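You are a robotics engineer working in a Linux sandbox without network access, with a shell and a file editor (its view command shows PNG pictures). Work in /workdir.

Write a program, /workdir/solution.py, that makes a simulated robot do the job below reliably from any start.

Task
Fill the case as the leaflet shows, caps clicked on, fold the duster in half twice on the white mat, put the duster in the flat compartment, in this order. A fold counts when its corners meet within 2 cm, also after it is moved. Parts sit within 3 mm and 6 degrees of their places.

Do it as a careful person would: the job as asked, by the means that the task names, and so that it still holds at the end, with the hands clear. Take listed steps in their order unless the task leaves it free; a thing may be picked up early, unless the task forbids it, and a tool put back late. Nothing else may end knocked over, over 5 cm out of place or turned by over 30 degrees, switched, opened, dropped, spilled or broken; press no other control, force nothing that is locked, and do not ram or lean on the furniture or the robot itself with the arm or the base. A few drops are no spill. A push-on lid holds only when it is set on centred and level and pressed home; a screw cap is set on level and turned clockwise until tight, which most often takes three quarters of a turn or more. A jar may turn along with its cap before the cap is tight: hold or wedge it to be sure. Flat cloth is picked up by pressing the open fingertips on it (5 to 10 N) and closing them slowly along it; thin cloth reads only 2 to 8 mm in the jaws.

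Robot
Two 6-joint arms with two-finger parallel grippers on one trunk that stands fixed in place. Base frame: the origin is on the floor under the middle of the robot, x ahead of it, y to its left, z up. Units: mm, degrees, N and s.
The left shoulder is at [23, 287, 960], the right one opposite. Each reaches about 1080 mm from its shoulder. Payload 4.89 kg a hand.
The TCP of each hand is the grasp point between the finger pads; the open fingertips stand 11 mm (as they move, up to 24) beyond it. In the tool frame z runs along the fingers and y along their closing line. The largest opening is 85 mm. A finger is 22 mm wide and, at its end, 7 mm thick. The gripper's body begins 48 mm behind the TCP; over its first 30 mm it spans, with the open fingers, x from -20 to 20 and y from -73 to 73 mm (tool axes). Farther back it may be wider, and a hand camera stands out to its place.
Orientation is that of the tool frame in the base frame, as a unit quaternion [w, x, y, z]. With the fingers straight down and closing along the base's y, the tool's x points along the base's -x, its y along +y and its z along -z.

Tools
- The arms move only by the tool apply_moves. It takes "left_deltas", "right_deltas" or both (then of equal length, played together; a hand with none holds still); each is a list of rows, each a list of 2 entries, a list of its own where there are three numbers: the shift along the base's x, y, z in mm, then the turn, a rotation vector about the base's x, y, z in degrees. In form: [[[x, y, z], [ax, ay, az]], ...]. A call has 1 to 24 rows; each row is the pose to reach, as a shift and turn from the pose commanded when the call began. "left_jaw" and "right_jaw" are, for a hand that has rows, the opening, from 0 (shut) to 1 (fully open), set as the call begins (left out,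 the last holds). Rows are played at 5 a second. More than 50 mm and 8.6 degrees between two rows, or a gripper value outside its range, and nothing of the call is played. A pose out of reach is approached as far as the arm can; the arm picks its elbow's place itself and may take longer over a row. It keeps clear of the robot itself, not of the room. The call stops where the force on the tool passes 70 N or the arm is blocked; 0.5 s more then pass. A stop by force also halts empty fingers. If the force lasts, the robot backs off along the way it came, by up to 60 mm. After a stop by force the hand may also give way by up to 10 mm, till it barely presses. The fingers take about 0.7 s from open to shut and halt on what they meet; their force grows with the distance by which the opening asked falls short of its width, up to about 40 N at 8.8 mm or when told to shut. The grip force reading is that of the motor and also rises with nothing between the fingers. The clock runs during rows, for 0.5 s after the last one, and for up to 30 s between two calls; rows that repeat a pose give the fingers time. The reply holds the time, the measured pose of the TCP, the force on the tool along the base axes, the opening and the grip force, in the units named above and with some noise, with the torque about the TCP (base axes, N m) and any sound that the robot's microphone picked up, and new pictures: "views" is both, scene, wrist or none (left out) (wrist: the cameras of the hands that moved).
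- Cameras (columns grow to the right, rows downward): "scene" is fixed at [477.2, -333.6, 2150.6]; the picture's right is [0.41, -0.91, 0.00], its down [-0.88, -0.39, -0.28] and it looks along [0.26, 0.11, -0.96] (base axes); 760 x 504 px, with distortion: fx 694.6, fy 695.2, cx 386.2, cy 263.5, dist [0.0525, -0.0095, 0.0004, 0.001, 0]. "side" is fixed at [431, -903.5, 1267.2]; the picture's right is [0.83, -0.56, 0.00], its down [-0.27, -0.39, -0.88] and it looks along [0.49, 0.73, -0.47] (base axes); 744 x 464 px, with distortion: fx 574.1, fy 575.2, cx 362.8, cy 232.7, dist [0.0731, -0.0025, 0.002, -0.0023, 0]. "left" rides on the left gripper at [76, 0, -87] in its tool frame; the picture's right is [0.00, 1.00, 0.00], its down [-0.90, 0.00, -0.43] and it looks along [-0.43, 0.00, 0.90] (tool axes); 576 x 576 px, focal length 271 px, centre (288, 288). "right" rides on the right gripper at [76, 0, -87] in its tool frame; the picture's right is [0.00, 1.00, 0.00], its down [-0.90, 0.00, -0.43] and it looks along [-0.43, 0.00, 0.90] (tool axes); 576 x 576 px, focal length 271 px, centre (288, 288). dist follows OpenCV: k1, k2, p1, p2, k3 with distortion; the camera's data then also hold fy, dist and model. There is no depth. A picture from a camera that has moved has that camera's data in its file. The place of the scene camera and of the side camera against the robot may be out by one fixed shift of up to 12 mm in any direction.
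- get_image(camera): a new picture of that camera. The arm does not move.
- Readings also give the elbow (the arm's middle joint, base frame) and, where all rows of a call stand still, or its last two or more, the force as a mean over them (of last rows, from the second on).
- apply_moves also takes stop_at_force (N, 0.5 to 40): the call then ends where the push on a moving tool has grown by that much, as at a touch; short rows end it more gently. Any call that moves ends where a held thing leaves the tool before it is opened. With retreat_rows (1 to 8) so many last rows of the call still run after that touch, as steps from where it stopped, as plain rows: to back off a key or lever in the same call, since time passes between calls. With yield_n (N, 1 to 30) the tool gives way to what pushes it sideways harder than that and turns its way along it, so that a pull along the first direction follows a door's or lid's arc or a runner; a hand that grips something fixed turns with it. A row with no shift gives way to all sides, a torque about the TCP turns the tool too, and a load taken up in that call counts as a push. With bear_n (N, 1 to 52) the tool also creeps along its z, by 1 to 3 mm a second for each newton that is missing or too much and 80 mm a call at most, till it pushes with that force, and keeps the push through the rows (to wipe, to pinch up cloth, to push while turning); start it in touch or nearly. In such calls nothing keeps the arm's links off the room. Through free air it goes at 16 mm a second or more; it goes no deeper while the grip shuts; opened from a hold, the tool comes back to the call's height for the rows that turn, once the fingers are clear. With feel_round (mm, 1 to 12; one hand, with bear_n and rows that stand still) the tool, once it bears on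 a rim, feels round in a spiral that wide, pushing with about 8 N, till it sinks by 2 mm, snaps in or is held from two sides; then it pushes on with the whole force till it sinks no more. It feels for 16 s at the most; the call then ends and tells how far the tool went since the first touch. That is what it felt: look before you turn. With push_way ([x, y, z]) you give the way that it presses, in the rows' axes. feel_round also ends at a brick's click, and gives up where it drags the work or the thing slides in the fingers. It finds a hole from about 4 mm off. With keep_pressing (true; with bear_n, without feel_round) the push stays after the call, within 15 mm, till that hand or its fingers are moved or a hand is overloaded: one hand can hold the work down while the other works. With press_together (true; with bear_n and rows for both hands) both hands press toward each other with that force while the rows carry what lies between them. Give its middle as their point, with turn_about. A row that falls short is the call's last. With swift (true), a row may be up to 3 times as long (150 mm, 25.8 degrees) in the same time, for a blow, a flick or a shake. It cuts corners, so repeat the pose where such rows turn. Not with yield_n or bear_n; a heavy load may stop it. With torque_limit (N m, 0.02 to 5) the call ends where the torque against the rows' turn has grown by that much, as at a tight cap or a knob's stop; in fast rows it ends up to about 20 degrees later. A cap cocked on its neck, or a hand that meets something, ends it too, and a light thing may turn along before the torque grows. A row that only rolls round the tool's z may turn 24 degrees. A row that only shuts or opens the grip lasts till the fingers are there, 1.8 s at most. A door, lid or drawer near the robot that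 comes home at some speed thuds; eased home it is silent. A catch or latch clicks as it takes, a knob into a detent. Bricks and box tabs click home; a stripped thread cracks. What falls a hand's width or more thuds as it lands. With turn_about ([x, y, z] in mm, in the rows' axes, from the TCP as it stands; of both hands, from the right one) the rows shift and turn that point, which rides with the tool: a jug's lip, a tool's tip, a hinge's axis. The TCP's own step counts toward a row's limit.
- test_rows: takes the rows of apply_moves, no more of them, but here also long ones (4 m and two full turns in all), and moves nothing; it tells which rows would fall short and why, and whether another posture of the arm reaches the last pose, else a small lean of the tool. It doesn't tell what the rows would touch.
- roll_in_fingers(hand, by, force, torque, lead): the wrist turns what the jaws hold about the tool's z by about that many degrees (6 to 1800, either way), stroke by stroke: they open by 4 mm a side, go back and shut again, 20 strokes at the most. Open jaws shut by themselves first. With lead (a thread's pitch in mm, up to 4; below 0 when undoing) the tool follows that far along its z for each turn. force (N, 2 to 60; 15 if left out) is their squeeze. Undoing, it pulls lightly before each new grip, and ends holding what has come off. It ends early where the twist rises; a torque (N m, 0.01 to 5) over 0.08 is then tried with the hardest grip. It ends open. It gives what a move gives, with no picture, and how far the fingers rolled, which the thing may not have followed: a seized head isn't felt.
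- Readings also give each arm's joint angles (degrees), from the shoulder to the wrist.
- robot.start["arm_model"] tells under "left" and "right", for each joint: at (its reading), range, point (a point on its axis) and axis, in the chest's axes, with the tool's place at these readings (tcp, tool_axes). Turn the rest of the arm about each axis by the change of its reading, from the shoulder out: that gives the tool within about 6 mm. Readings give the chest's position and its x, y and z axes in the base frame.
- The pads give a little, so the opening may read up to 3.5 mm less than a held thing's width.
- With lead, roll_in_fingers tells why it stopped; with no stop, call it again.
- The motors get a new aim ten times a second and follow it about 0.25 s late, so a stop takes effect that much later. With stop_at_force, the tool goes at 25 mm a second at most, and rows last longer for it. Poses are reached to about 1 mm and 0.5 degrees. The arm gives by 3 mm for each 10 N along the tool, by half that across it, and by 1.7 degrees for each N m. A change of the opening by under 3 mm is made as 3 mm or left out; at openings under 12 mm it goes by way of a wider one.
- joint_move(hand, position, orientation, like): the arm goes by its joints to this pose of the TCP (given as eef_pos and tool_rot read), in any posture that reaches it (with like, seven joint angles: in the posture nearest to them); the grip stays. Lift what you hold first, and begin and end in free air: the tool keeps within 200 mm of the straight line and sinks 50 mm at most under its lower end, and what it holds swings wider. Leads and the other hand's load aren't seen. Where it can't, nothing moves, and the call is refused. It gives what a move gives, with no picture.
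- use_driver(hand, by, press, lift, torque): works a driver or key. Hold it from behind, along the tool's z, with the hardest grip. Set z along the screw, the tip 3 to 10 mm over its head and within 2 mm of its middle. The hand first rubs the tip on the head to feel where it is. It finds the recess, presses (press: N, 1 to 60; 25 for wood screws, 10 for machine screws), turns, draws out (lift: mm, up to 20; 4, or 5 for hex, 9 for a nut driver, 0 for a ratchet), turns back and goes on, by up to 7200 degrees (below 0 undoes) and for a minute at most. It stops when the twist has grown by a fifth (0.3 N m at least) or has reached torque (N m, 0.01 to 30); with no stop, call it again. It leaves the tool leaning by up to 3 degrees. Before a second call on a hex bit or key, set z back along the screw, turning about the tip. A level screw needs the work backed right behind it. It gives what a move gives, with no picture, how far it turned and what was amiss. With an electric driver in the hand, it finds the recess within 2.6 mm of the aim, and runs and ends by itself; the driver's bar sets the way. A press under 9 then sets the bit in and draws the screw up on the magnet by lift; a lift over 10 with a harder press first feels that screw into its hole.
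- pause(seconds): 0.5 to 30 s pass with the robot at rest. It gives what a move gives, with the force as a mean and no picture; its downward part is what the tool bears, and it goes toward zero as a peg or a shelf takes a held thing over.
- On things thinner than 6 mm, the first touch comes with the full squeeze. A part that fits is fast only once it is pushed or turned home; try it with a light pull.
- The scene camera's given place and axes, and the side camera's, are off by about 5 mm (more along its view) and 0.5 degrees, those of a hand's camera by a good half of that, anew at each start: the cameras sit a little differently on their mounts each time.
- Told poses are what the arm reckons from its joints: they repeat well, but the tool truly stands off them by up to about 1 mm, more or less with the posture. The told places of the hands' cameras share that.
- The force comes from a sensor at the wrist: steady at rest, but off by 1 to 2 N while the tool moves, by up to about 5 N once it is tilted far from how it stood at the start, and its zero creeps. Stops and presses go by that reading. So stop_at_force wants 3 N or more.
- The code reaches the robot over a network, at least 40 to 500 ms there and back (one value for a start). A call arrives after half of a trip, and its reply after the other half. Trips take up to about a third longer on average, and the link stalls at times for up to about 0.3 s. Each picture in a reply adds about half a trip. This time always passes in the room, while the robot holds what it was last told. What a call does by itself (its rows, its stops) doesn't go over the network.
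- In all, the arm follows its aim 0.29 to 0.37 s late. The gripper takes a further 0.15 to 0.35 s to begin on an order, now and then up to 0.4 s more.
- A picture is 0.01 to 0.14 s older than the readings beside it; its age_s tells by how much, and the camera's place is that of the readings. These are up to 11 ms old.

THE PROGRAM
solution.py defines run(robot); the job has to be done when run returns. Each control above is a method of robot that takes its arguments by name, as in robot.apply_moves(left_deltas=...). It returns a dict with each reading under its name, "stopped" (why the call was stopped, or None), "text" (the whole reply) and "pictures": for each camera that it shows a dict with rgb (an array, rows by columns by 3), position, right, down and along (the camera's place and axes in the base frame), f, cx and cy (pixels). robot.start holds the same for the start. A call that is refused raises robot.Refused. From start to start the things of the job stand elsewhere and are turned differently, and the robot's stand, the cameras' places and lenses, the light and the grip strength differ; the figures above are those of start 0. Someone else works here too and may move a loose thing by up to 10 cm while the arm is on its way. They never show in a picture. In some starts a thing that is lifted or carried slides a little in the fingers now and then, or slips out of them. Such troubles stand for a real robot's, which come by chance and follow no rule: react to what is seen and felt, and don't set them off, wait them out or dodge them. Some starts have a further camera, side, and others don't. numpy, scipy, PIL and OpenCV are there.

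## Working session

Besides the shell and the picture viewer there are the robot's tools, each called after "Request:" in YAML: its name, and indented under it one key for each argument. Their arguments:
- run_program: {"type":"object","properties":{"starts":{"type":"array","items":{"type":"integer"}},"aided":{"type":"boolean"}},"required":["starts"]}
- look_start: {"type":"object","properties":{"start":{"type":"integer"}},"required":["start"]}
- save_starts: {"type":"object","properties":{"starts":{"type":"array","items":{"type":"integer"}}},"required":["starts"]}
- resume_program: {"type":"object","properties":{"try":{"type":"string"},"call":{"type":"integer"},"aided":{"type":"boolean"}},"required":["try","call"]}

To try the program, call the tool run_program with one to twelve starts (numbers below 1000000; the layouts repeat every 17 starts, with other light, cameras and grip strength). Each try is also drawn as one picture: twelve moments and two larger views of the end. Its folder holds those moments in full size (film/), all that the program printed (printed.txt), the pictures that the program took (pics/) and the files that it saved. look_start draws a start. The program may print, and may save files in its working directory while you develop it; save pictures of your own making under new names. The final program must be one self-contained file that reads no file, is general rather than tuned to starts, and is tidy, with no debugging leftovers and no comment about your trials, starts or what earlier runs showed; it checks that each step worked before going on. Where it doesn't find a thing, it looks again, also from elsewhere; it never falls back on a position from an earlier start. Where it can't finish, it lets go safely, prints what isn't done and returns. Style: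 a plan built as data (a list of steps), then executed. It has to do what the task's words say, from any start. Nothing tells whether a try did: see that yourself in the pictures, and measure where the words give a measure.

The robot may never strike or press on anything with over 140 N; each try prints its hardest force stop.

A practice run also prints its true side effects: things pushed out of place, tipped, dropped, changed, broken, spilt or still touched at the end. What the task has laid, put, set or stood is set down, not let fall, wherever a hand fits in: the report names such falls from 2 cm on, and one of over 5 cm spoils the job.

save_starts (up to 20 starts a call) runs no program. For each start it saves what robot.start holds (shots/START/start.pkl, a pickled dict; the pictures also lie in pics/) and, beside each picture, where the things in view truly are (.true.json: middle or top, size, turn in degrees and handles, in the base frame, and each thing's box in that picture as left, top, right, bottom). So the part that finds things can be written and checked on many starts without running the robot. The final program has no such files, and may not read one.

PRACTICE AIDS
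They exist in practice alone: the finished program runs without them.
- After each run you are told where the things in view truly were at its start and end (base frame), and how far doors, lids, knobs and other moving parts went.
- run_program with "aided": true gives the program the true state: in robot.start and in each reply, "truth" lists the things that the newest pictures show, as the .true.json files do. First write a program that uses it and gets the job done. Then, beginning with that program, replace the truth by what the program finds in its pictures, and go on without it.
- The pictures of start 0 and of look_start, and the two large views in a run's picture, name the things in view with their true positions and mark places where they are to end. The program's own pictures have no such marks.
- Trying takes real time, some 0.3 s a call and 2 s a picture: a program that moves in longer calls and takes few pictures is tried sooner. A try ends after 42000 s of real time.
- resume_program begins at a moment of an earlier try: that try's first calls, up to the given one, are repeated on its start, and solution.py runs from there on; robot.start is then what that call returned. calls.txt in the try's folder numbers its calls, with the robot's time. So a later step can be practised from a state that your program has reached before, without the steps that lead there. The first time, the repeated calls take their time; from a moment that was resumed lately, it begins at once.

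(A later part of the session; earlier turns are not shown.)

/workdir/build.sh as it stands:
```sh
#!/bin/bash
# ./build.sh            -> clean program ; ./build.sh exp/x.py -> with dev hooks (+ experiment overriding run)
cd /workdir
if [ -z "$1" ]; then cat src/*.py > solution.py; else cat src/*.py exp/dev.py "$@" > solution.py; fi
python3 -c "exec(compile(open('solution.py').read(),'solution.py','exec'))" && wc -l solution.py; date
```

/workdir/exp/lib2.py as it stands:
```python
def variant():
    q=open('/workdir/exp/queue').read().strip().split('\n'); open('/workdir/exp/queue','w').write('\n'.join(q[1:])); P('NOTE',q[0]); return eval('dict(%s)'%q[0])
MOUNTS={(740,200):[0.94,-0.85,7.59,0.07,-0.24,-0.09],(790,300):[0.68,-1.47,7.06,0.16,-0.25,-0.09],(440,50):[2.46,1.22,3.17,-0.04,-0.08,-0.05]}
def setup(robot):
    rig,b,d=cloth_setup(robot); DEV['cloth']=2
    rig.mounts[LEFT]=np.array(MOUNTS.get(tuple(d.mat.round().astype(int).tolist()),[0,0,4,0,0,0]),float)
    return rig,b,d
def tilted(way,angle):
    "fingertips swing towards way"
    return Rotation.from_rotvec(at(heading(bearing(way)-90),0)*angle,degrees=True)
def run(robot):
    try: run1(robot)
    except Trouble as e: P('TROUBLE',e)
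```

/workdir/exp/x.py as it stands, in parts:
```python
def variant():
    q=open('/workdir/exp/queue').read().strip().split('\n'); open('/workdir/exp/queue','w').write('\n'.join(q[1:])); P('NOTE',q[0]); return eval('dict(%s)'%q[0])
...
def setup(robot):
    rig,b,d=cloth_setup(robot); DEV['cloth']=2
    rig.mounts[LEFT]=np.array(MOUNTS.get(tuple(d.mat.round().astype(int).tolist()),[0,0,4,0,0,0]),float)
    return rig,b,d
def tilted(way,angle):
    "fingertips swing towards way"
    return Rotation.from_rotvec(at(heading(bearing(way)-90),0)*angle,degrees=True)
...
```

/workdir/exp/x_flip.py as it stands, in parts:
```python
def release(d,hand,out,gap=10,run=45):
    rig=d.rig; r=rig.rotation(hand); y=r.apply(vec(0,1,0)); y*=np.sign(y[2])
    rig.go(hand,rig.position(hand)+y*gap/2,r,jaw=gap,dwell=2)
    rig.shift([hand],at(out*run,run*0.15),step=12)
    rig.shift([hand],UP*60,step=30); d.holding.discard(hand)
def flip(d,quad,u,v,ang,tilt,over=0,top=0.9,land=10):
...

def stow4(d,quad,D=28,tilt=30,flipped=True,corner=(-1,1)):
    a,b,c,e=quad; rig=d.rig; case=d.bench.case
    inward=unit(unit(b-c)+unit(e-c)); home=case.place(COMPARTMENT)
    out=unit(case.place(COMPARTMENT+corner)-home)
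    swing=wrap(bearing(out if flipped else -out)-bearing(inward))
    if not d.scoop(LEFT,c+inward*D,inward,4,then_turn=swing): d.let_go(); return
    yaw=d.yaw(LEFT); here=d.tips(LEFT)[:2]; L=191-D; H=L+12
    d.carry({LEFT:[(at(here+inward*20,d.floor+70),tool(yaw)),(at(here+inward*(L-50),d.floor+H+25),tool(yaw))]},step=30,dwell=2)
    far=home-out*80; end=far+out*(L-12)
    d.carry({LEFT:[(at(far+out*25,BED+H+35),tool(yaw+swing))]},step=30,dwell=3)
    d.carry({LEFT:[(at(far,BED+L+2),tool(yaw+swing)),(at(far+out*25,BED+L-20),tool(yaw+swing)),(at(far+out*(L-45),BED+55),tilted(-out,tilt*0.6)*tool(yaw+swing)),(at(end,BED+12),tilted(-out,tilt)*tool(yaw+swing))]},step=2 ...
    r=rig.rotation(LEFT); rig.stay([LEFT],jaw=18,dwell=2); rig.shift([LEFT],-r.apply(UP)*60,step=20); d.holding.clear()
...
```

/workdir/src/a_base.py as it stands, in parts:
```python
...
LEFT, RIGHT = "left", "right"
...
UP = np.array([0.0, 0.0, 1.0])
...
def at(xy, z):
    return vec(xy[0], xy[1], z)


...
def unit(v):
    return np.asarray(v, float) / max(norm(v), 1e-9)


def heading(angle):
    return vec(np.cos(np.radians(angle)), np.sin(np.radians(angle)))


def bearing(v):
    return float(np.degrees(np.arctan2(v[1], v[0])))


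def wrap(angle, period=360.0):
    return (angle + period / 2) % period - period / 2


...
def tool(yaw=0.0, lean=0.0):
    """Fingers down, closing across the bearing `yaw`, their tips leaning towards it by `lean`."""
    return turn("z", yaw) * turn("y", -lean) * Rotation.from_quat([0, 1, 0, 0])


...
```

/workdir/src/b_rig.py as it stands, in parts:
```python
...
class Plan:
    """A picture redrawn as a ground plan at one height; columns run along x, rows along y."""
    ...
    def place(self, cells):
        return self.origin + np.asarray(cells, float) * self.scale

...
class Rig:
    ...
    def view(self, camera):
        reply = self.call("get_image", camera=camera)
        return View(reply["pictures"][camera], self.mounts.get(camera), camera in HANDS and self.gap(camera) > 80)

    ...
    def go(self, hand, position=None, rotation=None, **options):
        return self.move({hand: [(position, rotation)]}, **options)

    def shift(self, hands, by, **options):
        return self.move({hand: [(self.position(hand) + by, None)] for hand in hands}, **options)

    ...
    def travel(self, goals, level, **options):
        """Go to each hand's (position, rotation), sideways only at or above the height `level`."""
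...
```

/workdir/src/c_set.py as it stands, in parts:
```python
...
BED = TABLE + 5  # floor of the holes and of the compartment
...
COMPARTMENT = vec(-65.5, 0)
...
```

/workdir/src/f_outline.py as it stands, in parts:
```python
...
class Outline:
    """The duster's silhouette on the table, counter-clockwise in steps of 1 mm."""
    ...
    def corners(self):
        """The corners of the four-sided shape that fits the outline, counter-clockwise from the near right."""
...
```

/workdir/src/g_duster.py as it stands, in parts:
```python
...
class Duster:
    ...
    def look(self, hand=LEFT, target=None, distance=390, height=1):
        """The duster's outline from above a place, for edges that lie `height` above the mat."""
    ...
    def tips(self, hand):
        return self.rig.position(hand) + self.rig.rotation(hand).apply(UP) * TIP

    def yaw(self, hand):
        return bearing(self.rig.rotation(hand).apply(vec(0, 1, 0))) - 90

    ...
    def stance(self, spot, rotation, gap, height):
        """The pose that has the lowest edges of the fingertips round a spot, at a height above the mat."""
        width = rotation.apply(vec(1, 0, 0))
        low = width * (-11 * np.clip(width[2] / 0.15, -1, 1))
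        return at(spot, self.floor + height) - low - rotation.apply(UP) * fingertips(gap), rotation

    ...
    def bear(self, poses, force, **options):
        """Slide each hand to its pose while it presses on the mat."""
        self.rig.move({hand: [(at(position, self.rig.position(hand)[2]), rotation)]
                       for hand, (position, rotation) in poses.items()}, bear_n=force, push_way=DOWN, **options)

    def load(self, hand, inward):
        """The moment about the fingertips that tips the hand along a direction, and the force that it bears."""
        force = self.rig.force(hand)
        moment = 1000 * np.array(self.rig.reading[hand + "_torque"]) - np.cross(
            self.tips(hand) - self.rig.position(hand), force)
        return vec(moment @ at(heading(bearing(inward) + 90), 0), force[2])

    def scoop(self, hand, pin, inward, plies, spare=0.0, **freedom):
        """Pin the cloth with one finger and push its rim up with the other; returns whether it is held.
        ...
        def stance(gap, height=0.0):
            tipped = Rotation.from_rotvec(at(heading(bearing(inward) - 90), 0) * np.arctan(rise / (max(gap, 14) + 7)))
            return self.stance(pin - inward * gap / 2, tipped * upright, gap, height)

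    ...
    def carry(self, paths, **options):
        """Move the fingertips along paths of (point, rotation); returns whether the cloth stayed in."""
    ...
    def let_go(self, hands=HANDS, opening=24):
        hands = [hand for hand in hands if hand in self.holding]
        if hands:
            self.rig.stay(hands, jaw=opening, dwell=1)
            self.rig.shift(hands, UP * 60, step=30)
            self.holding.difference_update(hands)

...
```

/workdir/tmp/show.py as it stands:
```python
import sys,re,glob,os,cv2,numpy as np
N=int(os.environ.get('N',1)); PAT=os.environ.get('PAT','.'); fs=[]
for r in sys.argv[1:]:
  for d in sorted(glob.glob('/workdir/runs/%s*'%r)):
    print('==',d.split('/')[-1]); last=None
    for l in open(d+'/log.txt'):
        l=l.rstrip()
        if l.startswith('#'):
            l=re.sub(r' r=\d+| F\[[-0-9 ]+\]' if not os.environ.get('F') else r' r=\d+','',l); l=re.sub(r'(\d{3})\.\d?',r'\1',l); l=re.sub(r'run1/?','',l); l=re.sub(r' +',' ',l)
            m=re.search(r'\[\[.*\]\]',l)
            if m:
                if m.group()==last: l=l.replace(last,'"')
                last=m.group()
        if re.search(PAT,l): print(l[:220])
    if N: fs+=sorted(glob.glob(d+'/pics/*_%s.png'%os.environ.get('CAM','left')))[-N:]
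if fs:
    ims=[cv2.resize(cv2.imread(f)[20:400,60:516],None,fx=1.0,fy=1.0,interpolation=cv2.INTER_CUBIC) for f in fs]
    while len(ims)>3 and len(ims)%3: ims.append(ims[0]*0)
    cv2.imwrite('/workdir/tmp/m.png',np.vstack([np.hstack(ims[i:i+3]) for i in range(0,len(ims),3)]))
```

View /workdir/tmp/m.png

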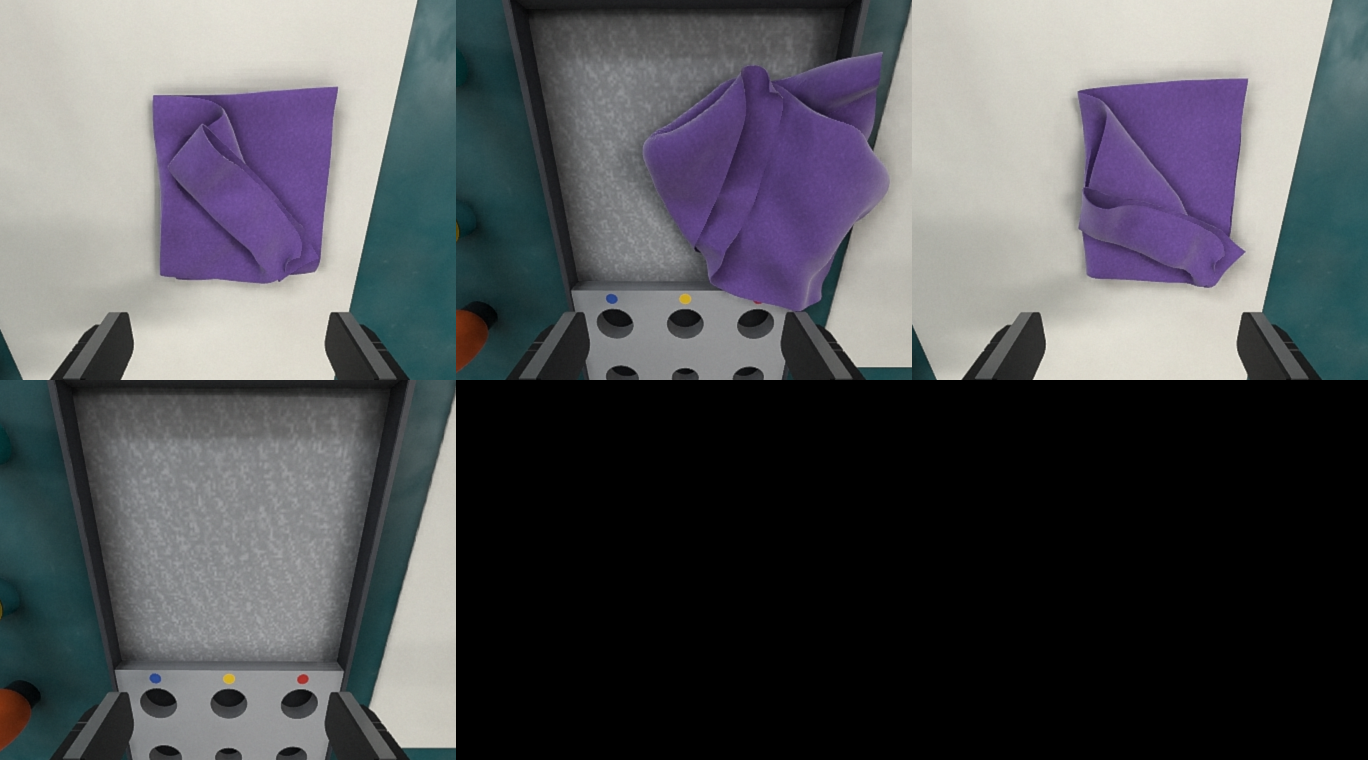

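```bash
cd /workdir
python3 - <<'E'
s=open('/workdir/exp/x_flip.py').read()
s=s[:s.index('def stow4')]
s+='''
def iron(d,pin,out,run,force=5):
    rig=d.rig; rot=tool(bearing(out)-90)
    st=lambda gap,h=0: d.stance(pin+out*gap/2,rot,gap,h)
    rig.travel({LEFT:st(0,35)},d.floor+70,jaw=0); rig.go(LEFT,*st(0,6),step=22)
    d.bear({LEFT:st(0)},force,dwell=2)
    for gap in np.linspace(0,run,5)[1:]: d.bear({LEFT:st(gap)},force,jaw=gap,dwell=1)
    rig.shift([LEFT],UP*40,step=30,dwell=3)
def run1(robot):
    rig,b,d=setup(robot); V=variant(); I=V.pop('I',())
    quad=Outline(Plan(rig.view(LEFT),d.mat,340,d.floor+5)).corners()
    flip(d,quad,**V)
    d.look(target=d.mat+(-60,55),distance=220,height=5)
    a,b_,c,e=quad; last=heading(bearing(c-e)+90)
    for u,run in I:
        iron(d,c+unit(e-c)*u-last*54,last,run)
    d.look(target=d.mat+(-60,55),distance=220,height=5)
'''
s=s.replace("def release(d,hand,out,gap=10,run=45):","def release(d,hand,out,gap=20,run=45):").replace("rig.shift([hand],at(out*run,run*0.15),step=12)","rig.shift([hand],-r.apply(UP)*run+at(out*10,0),step=15)")
open('/workdir/exp/x_flip.py','w').write(s)
E
cat exp/lib2.py exp/x_flip.py > exp/x.py && ./build.sh exp/x.py && cat > exp/queue <<'E'
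u=45,v=36,ang=0,tilt=30,top=0.9,over=0,I=[(16,44),(60,44)]
u=35,v=24,ang=0,tilt=45,top=0.85,over=0,I=[(16,44)]
E
```

```text
1610 solution.py
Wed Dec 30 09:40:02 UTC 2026
```

Request:
resume_program:
  try: "031_start9"
  call: 159
  aided: true

```text
start 9: the program ran to its end; ended at 426 s after 34 calls; force stops 0; side effects: none; picture: runs/037_start9/film.png
truly, at the start (base frame, mm): eyepiece case middle [778.0, -107.0, 752.0], turned -90.0 degrees; red eyepiece middle [643.0, -353.0, 771.0], turned -162.0 degrees; yellow eyepiece middle [746.0, -294.0, 771.0], turned 19.0 degrees; blue eyepiece middle [684.0, -515.0, 771.0], turned -82.0 degrees; brass extender tube middle [712.0, -406.0, 779.0], turned 133.0 degrees; lens fluid bottle middle [645.0, -262.0, 780.0], turned 43.0 degrees; orange dust blower middle [842.0, -304.0, 791.0], turned 114.0 degrees; white eye cap middle [853.0, -410.0, 747.0], turned -128.0 degrees; white eye cap middle [747.0, -527.0, 747.0], turned -79.0 degrees; white eye cap middle [827.0, -480.0, 747.0], turned 3.0 degrees; green tube cap middle [572.0, -299.0, 747.0], turned -48.0 degrees; teal bottle cap middle [585.0, -396.0, 747.0], turned -65.0 degrees; duster middle [761.0, 246.0, 763.0], its own corners [[758.0, 330.0, 743.0], [792.0, 251.0, 743.0], [798.0, 130.0, 743.0], [719.0, 229.0, 742.0]], 19% lying open; white mat top [740.0, 200.0, 742.0], turned -90.0 degrees; flat compartment top [712.0, -107.0, 745.0], turned -90.0 degrees
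truly, at the end (base frame, mm): eyepiece case middle [778.0, -107.0, 752.0], turned -90.0 degrees; red eyepiece middle [643.0, -353.0, 771.0], turned -162.0 degrees; yellow eyepiece middle [746.0, -294.0, 771.0], turned 19.0 degrees; blue eyepiece middle [684.0, -515.0, 771.0], turned -82.0 degrees; brass extender tube middle [712.0, -406.0, 779.0], turned 133.0 degrees; lens fluid bottle middle [645.0, -262.0, 780.0], turned 43.0 degrees; orange dust blower middle [842.0, -304.0, 791.0], turned 114.0 degrees; white eye cap middle [853.0, -410.0, 747.0], turned -128.0 degrees; white eye cap middle [747.0, -527.0, 747.0], turned -79.0 degrees; white eye cap middle [827.0, -480.0, 747.0], turned 3.0 degrees; green tube cap middle [572.0, -299.0, 747.0], turned -48.0 degrees; teal bottle cap middle [585.0, -396.0, 747.0], turned -65.0 degrees; duster middle [695.0, 267.0, 746.0], its own corners [[759.0, 335.0, 750.0], [749.0, 330.0, 748.0], [751.0, 328.0, 743.0], [759.0, 328.0, 743.0]], 26% lying open; white mat top [740.0, 200.0, 742.0], turned -90.0 degrees; flat compartment top [712.0, -107.0, 745.0], turned -90.0 degrees
```

Request:
resume_program:
  try: "031_start9"
  call: 159
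  aided: true

```text
start 9: the program ran to its end; ended at 412 s after 26 calls; force stops 0; side effects: none; picture: runs/038_start9/film.png
truly, at the start (base frame, mm): eyepiece case middle [778.0, -107.0, 752.0], turned -90.0 degrees; red eyepiece middle [643.0, -353.0, 771.0], turned -162.0 degrees; yellow eyepiece middle [746.0, -294.0, 771.0], turned 19.0 degrees; blue eyepiece middle [684.0, -515.0, 771.0], turned -82.0 degrees; brass extender tube middle [712.0, -406.0, 779.0], turned 133.0 degrees; lens fluid bottle middle [645.0, -262.0, 780.0], turned 43.0 degrees; orange dust blower middle [842.0, -304.0, 791.0], turned 114.0 degrees; white eye cap middle [853.0, -410.0, 747.0], turned -128.0 degrees; white eye cap middle [747.0, -527.0, 747.0], turned -79.0 degrees; white eye cap middle [827.0, -480.0, 747.0], turned 3.0 degrees; green tube cap middle [572.0, -299.0, 747.0], turned -48.0 degrees; teal bottle cap middle [585.0, -396.0, 747.0], turned -65.0 degrees; duster middle [761.0, 246.0, 763.0], its own corners [[758.0, 330.0, 743.0], [792.0, 251.0, 743.0], [798.0, 130.0, 743.0], [719.0, 229.0, 742.0]], 19% lying open; white mat top [740.0, 200.0, 742.0], turned -90.0 degrees; flat compartment top [712.0, -107.0, 745.0], turned -90.0 degrees
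truly, at the end (base frame, mm): eyepiece case middle [778.0, -107.0, 752.0], turned -90.0 degrees; red eyepiece middle [643.0, -353.0, 771.0], turned -162.0 degrees; yellow eyepiece middle [746.0, -294.0, 771.0], turned 19.0 degrees; blue eyepiece middle [684.0, -515.0, 771.0], turned -82.0 degrees; brass extender tube middle [712.0, -406.0, 779.0], turned 133.0 degrees; lens fluid bottle middle [645.0, -262.0, 780.0], turned 43.0 degrees; orange dust blower middle [842.0, -304.0, 791.0], turned 114.0 degrees; white eye cap middle [853.0, -410.0, 747.0], turned -128.0 degrees; white eye cap middle [747.0, -527.0, 747.0], turned -79.0 degrees; white eye cap middle [827.0, -480.0, 747.0], turned 3.0 degrees; green tube cap middle [572.0, -299.0, 747.0], turned -48.0 degrees; teal bottle cap middle [585.0, -396.0, 747.0], turned -65.0 degrees; duster middle [700.0, 280.0, 747.0], its own corners [[788.0, 336.0, 745.0], [763.0, 353.0, 743.0], [751.0, 327.0, 743.0], [758.0, 331.0, 743.0]], 28% lying open; white mat top [740.0, 200.0, 742.0], turned -90.0 degrees; flat compartment top [712.0, -107.0, 745.0], turned -90.0 degrees
```

```bash
cd /workdir; N=2 PAT='carry|release|iron.*\[\[|QUAD|>>|NOTE|g[0-7]\.[1-9]' python3 tmp/show.py 037 038 | grep -v "^#1 \|257, 260" | cut -c1-170
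```

```text
== 037_start9
NOTE u=45,v=36,ang=0,tilt=30,top=0.9,over=0,I=[(16,44),(60,44)]
#9 t=381 scoop/bear l[713 89. 768 ] g4.1/12 [[755,79,756],[745,85,758],[749,325,750],[755,322,744]] 0.45 z766
  >> scoop (True, 'left', 4.1, 'yaw -1 in 89', 'lean 3')
#10 t=382 flip l[713 89. 768 ] g4.1/12 " 0.45 z766
#11 t=386 flip/carry l[714 303 768] g3.0/7 [[758,292,762],[746,299,761],[748,325,752],[755,325,745]] 0.26 z794
#12 t=388 flip/release l[714 295 772] g19.6/0 [[759,290,763],[748,296,763],[748,325,751],[754,324,744]] 0.26 z796
#13 t=390 flip/release l[714 327 811] g19.6/0 [[756,308,766],[750,310,753],[749,326,750],[756,326,744]] 0.26 z769
#14 t=391 flip/release l[714 327 871] g19.6/0 " 0.26 z769
  QUAD sides [132, 130, 137, 134] gaps [2, 0, 8, 5] TRUE d [9, 14, 16, 19, 25, 28] [[-3,-17,24],[-9,-15,11],[-10,1,8],[-3,1,2]]
#18 t=398 iron l[745 272 771] g0.0/26 [[756,308,766],[751,309,754],[749,326,750],[756,326,744]] 0.27 z769
#19 t=400 iron/bear l[746 272 769] g0.0/26 [[757,309,766],[751,309,754],[749,326,750],[757,326,744]] 0.27 z767
#20 t=401 iron/bear l[745 276 770 ] g10.7/0 [[759,317,758],[751,311,747],[750,328,745],[759,327,743]] 0.27 z766
#21 t=403 iron/bear l[745 282 769] g21.8/0 [[759,319,756],[752,314,745],[750,328,743],[759,328,743]] 0.27 z760
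#22 t=405 iron/bear l[745 289 769 ] g33.3/0 [[759,326,751],[751,314,745],[750,328,742],[759,328,744]] 0.27 z757
#23 t=406 iron/bear l[744 294 767] g44.4/0 [[759,329,743],[750,316,744],[750,328,742],[759,328,743]] 0.26 z756
#24 t=408 iron l[744 295 806] g44.4/0 [[758,325,756],[750,316,748],[751,328,743],[759,327,743]] 0.26 z759
#29 t=417 iron/bear l[700 281 769] g21.8/0 [[758,326,754],[749,317,748],[751,328,743],[759,328,743]] 0.26 z759
#30 t=418 iron/bear l[701 287 768] g33.3/1 [[759,329,752],[749,322,748],[751,328,743],[759,328,743]] 0.25 z759
#31 t=421 iron/bear l[700 293 767] g44.4/0 [[759,335,748],[750,329,747],[751,328,743],[760,328,743]] 0.25 z760
#32 t=423 iron l[700 293 806] g44.4/0 [[759,335,750],[749,330,748],[751,328,743],[759,328,743]] 0.26 z759
  QUAD sides [133, 134, 134, 138] gaps [2, 1, 2, 8] TRUE d [6, 8, 10, 11, 11, 13] [[3,-1,8],[-7,-6,6],[-5,-8,1],[3,-8,1]]
== 038_start9
NOTE u=35,v=24,ang=0,tilt=45,top=0.85,over=0,I=[(16,44)]
  >> scoop (True, 'left', 3.0, 'yaw -1 in 89', 'lean 3')
#11 t=386 flip/carry l[724 321 766] g2.2/10 [[760,306,758],[746,311,755],[750,326,746],[757,328,742]] 0.25 z800
#12 t=387 flip/release l[724 315 771] g19.6/0 [[760,299,764],[745,305,762],[750,326,745],[757,328,743]] 0.25 z772
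#13 t=389 flip/release l[722 356 802] g19.6/0 [[758,316,764],[751,314,752],[750,326,744],[757,330,743]] 0.26 z764
#14 t=391 flip/release l[722 356 862] g19.6/0 " 0.26 z764
  QUAD sides [132, 128, 141, 136] gaps [1, 1, 5, 10] TRUE d [8, 14, 14, 19, 24, 25] [[-4,-11,22],[-11,-13,10],[-12,-1,2],[-5,3,1]]
#18 t=397 iron l[744 272 772] g0.0/29 [[758,316,764],[751,314,753],[750,326,744],[757,330,742]] 0.26 z764
#19 t=399 iron/bear l[746 272 769] g0.0/29 [[759,317,764],[752,314,753],[750,327,744],[757,330,742]] 0.26 z764
#20 t=401 iron/bear l[745 276 770] g10.7/0 [[760,320,763],[752,316,753],[750,327,744],[757,330,743]] 0.26 z766
#21 t=403 iron/bear l[744 283 770] g21.5/0 [[760,323,760],[752,319,750],[750,327,742],[758,331,743]] 0.26 z765
#22 t=406 iron/bear l[744 288 769] g32.6/0 [[761,337,746],[753,323,748],[750,327,742],[758,331,743]] 0.27 z760
#23 t=407 iron/bear l[745 294 767] g44.4/0 [[761,338,746],[752,324,744],[750,327,742],[758,331,743]] 0.26 z762
#24 t=409 iron l[744 294 806] g44.4/0 [[762,337,751],[755,327,780],[751,327,743],[758,331,743]] 0.26 z787
  QUAD sides [146, 135, 138, 160] gaps [13, 1, 14, 17] TRUE d [8, 23, 29, 30, 30, 38] [[5,-13,3],[-20,4,1],[-32,-22,1],[-25,-18,1]]
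```

View /workdir/tmp/m.png

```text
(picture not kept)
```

```bash
cd /workdir
python3 - <<'E'
s=open('/workdir/exp/x_flip.py').read()
s=s[:s.index('def run1')]
s=s.replace("np.linspace(0,run,5)[1:]","np.linspace(0,run,6)[1:]")
s+='''
def stow2(d,quad,D=34,f=0.5,spare=0.8,H=45,plies=4):
    a,b,c,e=quad; rig=d.rig
    inward=heading(bearing(b-a)+90)
    if d.scoop(LEFT,a+(b-a)*f+inward*D,inward,plies,spare):
        case=d.bench.case; home,way=case.place(COMPARTMENT+((f-0.5)*135,0)),heading(case.yaw-90)
        held,rotation=tool(d.yaw(LEFT)),tool(d.yaw(LEFT)+wrap(bearing(-way)-bearing(inward)))
        d.carry({LEFT:[(at(d.tips(LEFT)[:2]-inward*10,d.floor+15),held)]},step=10,dwell=2)
        d.carry({LEFT:[(at(home-way*150,d.floor+H),rotation)]},step=20)
        d.carry({LEFT:[(at(home+way*5,d.floor+H),rotation),(at(home+way*(76-D),BED+10),rotation)]},step=20)
    d.let_go(opening=14)
def run1(robot):
    rig,b,d=setup(robot); V=variant(); I=V.pop('I',()); S=V.pop('S')
    quad=Outline(Plan(rig.view(LEFT),d.mat,340,d.floor+5)).corners()
    flip(d,quad,**V)
    a,b_,c,e=quad; last=heading(bearing(c-e)+90)
    for u,run in I:
        iron(d,c+unit(e-c)*u-last*54,last,run)
    quad=d.look(target=d.mat+(-60,55),distance=220,height=5).corners()
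    stow2(d,quad,**S)
    d.look(target=b.case.place(COMPARTMENT),distance=220,height=8)
'''
open('/workdir/exp/x_flip.py','w').write(s)
E
cat exp/lib2.py exp/x_flip.py > exp/x.py && ./build.sh exp/x.py && cat > exp/queue <<'E'
u=50,v=36,ang=0,tilt=30,top=0.9,over=0,I=[(55,76),(16,76)],S=dict(D=20,spare=0.3)
u=50,v=36,ang=0,tilt=0,top=0.9,over=0,I=[(45,76)],S=dict(D=36,spare=0.3)
E
```

```text
1622 solution.py
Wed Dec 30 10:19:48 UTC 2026
```

Request:
resume_program:
  try: "031_start9"
  call: 159
  aided: true

```text
start 9: the program ran to its end; ended at 458 s after 50 calls; force stops 0; side effects: none; picture: runs/039_start9/film.png
truly, at the start (base frame, mm): eyepiece case middle [778.0, -107.0, 752.0], turned -90.0 degrees; red eyepiece middle [643.0, -353.0, 771.0], turned -162.0 degrees; yellow eyepiece middle [746.0, -294.0, 771.0], turned 19.0 degrees; blue eyepiece middle [684.0, -515.0, 771.0], turned -82.0 degrees; brass extender tube middle [712.0, -406.0, 779.0], turned 133.0 degrees; lens fluid bottle middle [645.0, -262.0, 780.0], turned 43.0 degrees; orange dust blower middle [842.0, -304.0, 791.0], turned 114.0 degrees; white eye cap middle [853.0, -410.0, 747.0], turned -128.0 degrees; white eye cap middle [747.0, -527.0, 747.0], turned -79.0 degrees; white eye cap middle [827.0, -480.0, 747.0], turned 3.0 degrees; green tube cap middle [572.0, -299.0, 747.0], turned -48.0 degrees; teal bottle cap middle [585.0, -396.0, 747.0], turned -65.0 degrees; duster middle [761.0, 246.0, 763.0], its own corners [[758.0, 330.0, 743.0], [792.0, 251.0, 743.0], [798.0, 130.0, 743.0], [719.0, 229.0, 742.0]], 19% lying open; white mat top [740.0, 200.0, 742.0], turned -90.0 degrees; flat compartment top [712.0, -107.0, 745.0], turned -90.0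 degrees
truly, at the end (base frame, mm): eyepiece case middle [778.0, -107.0, 752.0], turned -90.0 degrees; red eyepiece middle [643.0, -353.0, 771.0], turned -162.0 degrees; yellow eyepiece middle [746.0, -294.0, 771.0], turned 19.0 degrees; blue eyepiece middle [684.0, -515.0, 771.0], turned -82.0 degrees; brass extender tube middle [712.0, -406.0, 779.0], turned 133.0 degrees; lens fluid bottle middle [645.0, -262.0, 780.0], turned 43.0 degrees; orange dust blower middle [842.0, -304.0, 791.0], turned 114.0 degrees; white eye cap middle [853.0, -410.0, 747.0], turned -128.0 degrees; white eye cap middle [747.0, -527.0, 747.0], turned -79.0 degrees; white eye cap middle [827.0, -480.0, 747.0], turned 3.0 degrees; green tube cap middle [572.0, -299.0, 747.0], turned -48.0 degrees; teal bottle cap middle [585.0, -396.0, 747.0], turned -65.0 degrees; duster middle [713.0, -107.0, 749.0], its own corners [[773.0, -28.0, 753.0], [761.0, -35.0, 749.0], [779.0, -59.0, 746.0], [782.0, -57.0, 746.0]], 27% lying open; white mat top [740.0, 200.0, 742.0], turned -90.0 degrees; flat compartment top [712.0, -107.0, 745.0], turned -90.0 degrees; eyepiece leaflet middle [1084.0, -104.0, 873.0], turned -96.0 degrees
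```

Request:
resume_program:
  try: "031_start9"
  call: 159
  aided: true

```text
start 9: the program ran to its end; ended at 441 s after 40 calls; force stops 0; side effects: none; picture: runs/040_start9/film.png
truly, at the start (base frame, mm): eyepiece case middle [778.0, -107.0, 752.0], turned -90.0 degrees; red eyepiece middle [643.0, -353.0, 771.0], turned -162.0 degrees; yellow eyepiece middle [746.0, -294.0, 771.0], turned 19.0 degrees; blue eyepiece middle [684.0, -515.0, 771.0], turned -82.0 degrees; brass extender tube middle [712.0, -406.0, 779.0], turned 133.0 degrees; lens fluid bottle middle [645.0, -262.0, 780.0], turned 43.0 degrees; orange dust blower middle [842.0, -304.0, 791.0], turned 114.0 degrees; white eye cap middle [853.0, -410.0, 747.0], turned -128.0 degrees; white eye cap middle [747.0, -527.0, 747.0], turned -79.0 degrees; white eye cap middle [827.0, -480.0, 747.0], turned 3.0 degrees; green tube cap middle [572.0, -299.0, 747.0], turned -48.0 degrees; teal bottle cap middle [585.0, -396.0, 747.0], turned -65.0 degrees; duster middle [761.0, 246.0, 763.0], its own corners [[758.0, 330.0, 743.0], [792.0, 251.0, 743.0], [798.0, 130.0, 743.0], [719.0, 229.0, 742.0]], 19% lying open; white mat top [740.0, 200.0, 742.0], turned -90.0 degrees; flat compartment top [712.0, -107.0, 745.0], turned -90.0 degrees
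truly, at the end (base frame, mm): eyepiece case middle [778.0, -107.0, 752.0], turned -90.0 degrees; red eyepiece middle [643.0, -353.0, 771.0], turned -162.0 degrees; yellow eyepiece middle [746.0, -294.0, 771.0], turned 19.0 degrees; blue eyepiece middle [684.0, -515.0, 771.0], turned -82.0 degrees; brass extender tube middle [712.0, -406.0, 779.0], turned 133.0 degrees; lens fluid bottle middle [645.0, -262.0, 780.0], turned 43.0 degrees; orange dust blower middle [842.0, -304.0, 791.0], turned 114.0 degrees; white eye cap middle [853.0, -410.0, 747.0], turned -128.0 degrees; white eye cap middle [747.0, -527.0, 747.0], turned -79.0 degrees; white eye cap middle [827.0, -480.0, 747.0], turned 3.0 degrees; green tube cap middle [572.0, -299.0, 747.0], turned -48.0 degrees; teal bottle cap middle [585.0, -396.0, 747.0], turned -65.0 degrees; duster middle [717.0, -109.0, 751.0], its own corners [[787.0, -44.0, 751.0], [774.0, -45.0, 749.0], [777.0, -47.0, 746.0], [784.0, -68.0, 746.0]], 25% lying open; white mat top [740.0, 200.0, 742.0], turned -90.0 degrees; flat compartment top [712.0, -107.0, 745.0], turned -90.0 degrees; eyepiece leaflet middle [1084.0, -104.0, 873.0], turned -96.0 degrees
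```

```bash
cd /workdir; N=2 PAT='carry|release.*\[\[|iron l.*\[\[|QUAD|>>|NOTE|g[0-7]\.[1-9]|let_go' python3 tmp/show.py 039 040 | grep -v "^#1 \|257, 260" | cut -c1-170
```

```text
== 039_start9
NOTE u=50,v=36,ang=0,tilt=30,top=0.9,over=0,I=[(55,76),(16,76)],S=dict(D=20,spare=0.3)
#9 t=380 scoop/bear l[707 89.8 768 ] g3.3/10 [[742,69,754],[738,77,756],[749,325,750],[755,322,743]] 0.45 z770
  >> scoop (True, 'left', 3.3, 'yaw -1 in 89', 'lean 3')
#10 t=382 flip l[707 89.8 768 ] g3.3/11 " 0.45 z770
#11 t=385 flip/carry l[710 303 768] g2.2/8 [[754,286,765],[746,295,762],[748,325,751],[754,324,744]] 0.26 z794
#12 t=387 flip/release l[710 295 772] g19.6/0 [[757,286,765],[748,296,763],[749,326,749],[755,324,743]] 0.26 z797
#13 t=389 flip/release l[709 327 811] g19.6/0 [[754,306,768],[749,307,752],[749,327,749],[756,326,743]] 0.26 z772
#23 t=408 iron l[704 309 800] g76.2/0 [[758,351,745],[749,345,744],[751,327,743],[759,330,743]] 0.28 z755
#32 t=424 iron l[744 310 802] g75.8/0 [[758,354,745],[743,358,743],[751,327,743],[759,331,743]] 0.28 z761
  QUAD sides [139, 146, 129, 148] gaps [3, 2, 11, 5] TRUE d [9, 16, 23, 28, 31, 32] [[5,-8,3],[-10,-4,1],[-2,-35,1],[6,-31,1]]
#43 t=443 scoop/bear l[694 228 768] g5.9/17 [[758,354,745],[744,354,744],[751,327,743],[759,331,743]] 0.25 z774
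  >> scoop (True, 'left', 5.9, 'yaw 5 in 95', 'lean 5')
#44 t=445 stow2/carry l[693 222 776] g2.2/36 [[757,353,749],[744,337,746],[751,327,743],[758,330,743]] 0.24 z774
#45 t=448 stow2/carry l[712 42.5 810] g2.2/36 [[778,160,749],[767,147,745],[774,132,743],[780,135,743]] 0.22 z803
#46 t=451 stow2/carry l[ 712 -162 779] g2.2/36 [[773,-28,754],[758,-40,749],[779,-59,746],[782,-57,746]] 0.25 z777
#47 t=453 stow2/let_go l[ 712 -162 779] g13.7/0 [[773,-28,753],[761,-35,748],[779,-59,746],[782,-57,746]] 0.26 z772
#48 t=455 stow2/let_go l[ 712 -162 839 ] g13.7/0 [[773,-28,753],[761,-35,749],[779,-59,746],[782,-57,746]] 0.27 z770
  QUAD sides [132, 150, 135, 138] gaps [3, 3, 3, 2] TRUE d [4, 14, 30, 31, 31, 32] [[-3,-2,11],[-15,-9,7],[3,-33,4],[6,-31,4]]
== 040_start9
NOTE u=50,v=36,ang=0,tilt=0,top=0.9,over=0,I=[(45,76)],S=dict(D=36,spare=0.3)
#9 t=380 scoop/bear l[707 89.8 768 ] g3.3/10 [[742,69,754],[738,77,756],[749,325,750],[755,322,743]] 0.45 z770
  >> scoop (True, 'left', 3.3, 'yaw -1 in 89', 'lean 3')
#10 t=382 flip l[707 89.8 768 ] g3.3/11 " 0.45 z770
#11 t=385 flip/carry l[710 291 770] g2.2/8 [[754,280,758],[746,289,761],[748,325,751],[753,325,743]] 0.25 z775
#12 t=387 flip/release l[709 301 770] g19.6/0 [[756,297,765],[747,310,758],[750,326,746],[757,326,743]] 0.25 z776
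#13 t=389 flip/release l[710 311 815] g19.6/0 [[755,303,770],[747,311,757],[750,326,745],[757,326,743]] 0.25 z775
  QUAD sides [139, 143, 129, 150] gaps [4, 1, 8, 7] TRUE d [9, 15, 22, 27, 28, 28] [[6,-5,3],[-9,-3,1],[-3,-30,1],[5,-27,1]]
#33 t=426 scoop/bear l[692 242 768] g4.4/9 " 0.23 z773
  >> scoop (True, 'left', 4.4, 'yaw 3 in 93', 'lean 7')
#34 t=428 stow2/carry l[692 236 776] g4.1/8 [[759,344,746],[747,340,744],[751,326,743],[757,321,743]] 0.22 z780
#35 t=431 stow2/carry l[711 43.8 810] g4.1/8 [[780,138,748],[768,136,746],[772,128,743],[778,113,743]] 0.21 z811
#36 t=434 stow2/carry l[ 712 -147 779] g4.4/9 [[787,-45,752],[774,-46,750],[777,-47,746],[783,-68,746]] 0.23 z781
#37 t=436 stow2/let_go l[ 712 -147 779] g14.4/0 [[787,-44,751],[774,-45,749],[777,-47,746],[784,-68,746]] 0.24 z779
#38 t=438 stow2/let_go l[ 712 -147 839] g14.4/0 " 0.25 z775
  QUAD sides [135, 130, 132, 137] gaps [3, 1, 3, 4] TRUE d [5, 12, 13, 22, 25, 25] [[3,-3,9],[-10,-4,7],[-7,-6,4],[0,-27,4]]
```

View /workdir/tmp/m.png

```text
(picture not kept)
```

```bash
cd /workdir
python3 - <<'E'
s=open('/workdir/exp/x_flip.py').read()
s=s.replace("def iron(d,pin,out,run,force=5):","def iron(d,pin,out,run,spare=2,force=6):")
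s=s.replace("d.stance(pin+out*gap/2,rot,gap,h)","d.stance(pin+out*gap/2,tilted(out,np.degrees(np.arctan(spare/(max(gap,20)+7))))*rot,gap,h)")
s=s.replace("    for u,run in I:\n        iron(d,c+unit(e-c)*u-last*54,last,run)","    for u,run,spare in I:\n        iron(d,c+unit(e-c)*u-last*54,last,run,spare)")
s=s.replace("d.bear({LEFT:st(gap)},force,jaw=gap,dwell=1)","d.bear({LEFT:st(gap)},force,jaw=gap,dwell=1); d.load(LEFT,-out)")
open('/workdir/exp/x_flip.py','w').write(s)
E
cat exp/lib2.py exp/x_flip.py > exp/x.py && ./build.sh exp/x.py && cat > exp/queue <<'E'
u=50,v=36,ang=0,tilt=0,top=0.9,over=0,I=[(40,70,2.5)],S=dict(D=20,spare=0.3)
u=56,v=30,ang=0,tilt=0,top=0.85,over=-3,I=[(55,70,1.5),(16,70,1.5)],S=dict(D=16,spare=0.3)
E
```

```text
1622 solution.py
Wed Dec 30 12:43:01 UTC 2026
```

Request:
resume_program:
  try: "031_start9"
  call: 159
  aided: true

```text
start 9: the program ran to its end; ended at 441 s after 40 calls; force stops 0; side effects: none; picture: runs/041_start9/film.png
truly, at the start (base frame, mm): eyepiece case middle [778.0, -107.0, 752.0], turned -90.0 degrees; red eyepiece middle [643.0, -353.0, 771.0], turned -162.0 degrees; yellow eyepiece middle [746.0, -294.0, 771.0], turned 19.0 degrees; blue eyepiece middle [684.0, -515.0, 771.0], turned -82.0 degrees; brass extender tube middle [712.0, -406.0, 779.0], turned 133.0 degrees; lens fluid bottle middle [645.0, -262.0, 780.0], turned 43.0 degrees; orange dust blower middle [842.0, -304.0, 791.0], turned 114.0 degrees; white eye cap middle [853.0, -410.0, 747.0], turned -128.0 degrees; white eye cap middle [747.0, -527.0, 747.0], turned -79.0 degrees; white eye cap middle [827.0, -480.0, 747.0], turned 3.0 degrees; green tube cap middle [572.0, -299.0, 747.0], turned -48.0 degrees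; teal bottle cap middle [585.0, -396.0, 747.0], turned -65.0 degrees; duster middle [761.0, 246.0, 763.0], its own corners [[758.0, 330.0, 743.0], [792.0, 251.0, 743.0], [798.0, 130.0, 743.0], [719.0, 229.0, 742.0]], 19% lying open; white mat top [740.0, 200.0, 742.0], turned -90.0 degrees; flat compartment top [712.0, -107.0, 745.0], turned -90.0 degrees
truly, at the end (base frame, mm): eyepiece case middle [778.0, -107.0, 752.0], turned -90.0 degrees; red eyepiece middle [643.0, -353.0, 771.0], turned -162.0 degrees; yellow eyepiece middle [746.0, -294.0, 771.0], turned 19.0 degrees; blue eyepiece middle [684.0, -515.0, 771.0], turned -82.0 degrees; brass extender tube middle [712.0, -406.0, 779.0], turned 133.0 degrees; lens fluid bottle middle [645.0, -262.0, 780.0], turned 43.0 degrees; orange dust blower middle [842.0, -304.0, 791.0], turned 114.0 degrees; white eye cap middle [853.0, -410.0, 747.0], turned -128.0 degrees; white eye cap middle [747.0, -527.0, 747.0], turned -79.0 degrees; white eye cap middle [827.0, -480.0, 747.0], turned 3.0 degrees; green tube cap middle [572.0, -299.0, 747.0], turned -48.0 degrees; teal bottle cap middle [585.0, -396.0, 747.0], turned -65.0 degrees; duster middle [711.0, -106.0, 749.0], its own corners [[771.0, -43.0, 763.0], [770.0, -57.0, 752.0], [768.0, -38.0, 747.0], [773.0, -37.0, 746.0]], 26% lying open; white mat top [740.0, 200.0, 742.0], turned -90.0 degrees; flat compartment top [712.0, -107.0, 745.0], turned -90.0 degrees; eyepiece leaflet middle [1084.0, -104.0, 873.0], turned -96.0 degrees
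```

Request:
resume_program:
  try: "031_start9"
  call: 159
  aided: true

```text
start 9: the program ran to its end; ended at 457 s after 49 calls; force stops 0; side effects: none; picture: runs/042_start9/film.png
truly, at the start (base frame, mm): eyepiece case middle [778.0, -107.0, 752.0], turned -90.0 degrees; red eyepiece middle [643.0, -353.0, 771.0], turned -162.0 degrees; yellow eyepiece middle [746.0, -294.0, 771.0], turned 19.0 degrees; blue eyepiece middle [684.0, -515.0, 771.0], turned -82.0 degrees; brass extender tube middle [712.0, -406.0, 779.0], turned 133.0 degrees; lens fluid bottle middle [645.0, -262.0, 780.0], turned 43.0 degrees; orange dust blower middle [842.0, -304.0, 791.0], turned 114.0 degrees; white eye cap middle [853.0, -410.0, 747.0], turned -128.0 degrees; white eye cap middle [747.0, -527.0, 747.0], turned -79.0 degrees; white eye cap middle [827.0, -480.0, 747.0], turned 3.0 degrees; green tube cap middle [572.0, -299.0, 747.0], turned -48.0 degrees; teal bottle cap middle [585.0, -396.0, 747.0], turned -65.0 degrees; duster middle [761.0, 246.0, 763.0], its own corners [[758.0, 330.0, 743.0], [792.0, 251.0, 743.0], [798.0, 130.0, 743.0], [719.0, 229.0, 742.0]], 19% lying open; white mat top [740.0, 200.0, 742.0], turned -90.0 degrees; flat compartment top [712.0, -107.0, 745.0], turned -90.0 degrees
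truly, at the end (base frame, mm): eyepiece case middle [778.0, -107.0, 752.0], turned -90.0 degrees; red eyepiece middle [643.0, -353.0, 771.0], turned -162.0 degrees; yellow eyepiece middle [746.0, -294.0, 771.0], turned 19.0 degrees; blue eyepiece middle [684.0, -515.0, 771.0], turned -82.0 degrees; brass extender tube middle [712.0, -406.0, 779.0], turned 133.0 degrees; lens fluid bottle middle [645.0, -262.0, 780.0], turned 43.0 degrees; orange dust blower middle [842.0, -304.0, 791.0], turned 114.0 degrees; white eye cap middle [853.0, -410.0, 747.0], turned -128.0 degrees; white eye cap middle [747.0, -527.0, 747.0], turned -79.0 degrees; white eye cap middle [827.0, -480.0, 747.0], turned 3.0 degrees; green tube cap middle [572.0, -299.0, 747.0], turned -48.0 degrees; teal bottle cap middle [585.0, -396.0, 747.0], turned -65.0 degrees; duster middle [730.0, -99.0, 750.0], its own corners [[793.0, -45.0, 765.0], [804.0, -85.0, 763.0], [804.0, -46.0, 746.0], [804.0, -43.0, 746.0]], 26% lying open; white mat top [740.0, 200.0, 742.0], turned -90.0 degrees; flat compartment top [712.0, -107.0, 745.0], turned -90.0 degrees; eyepiece leaflet middle [1084.0, -104.0, 873.0], turned -96.0 degrees
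```

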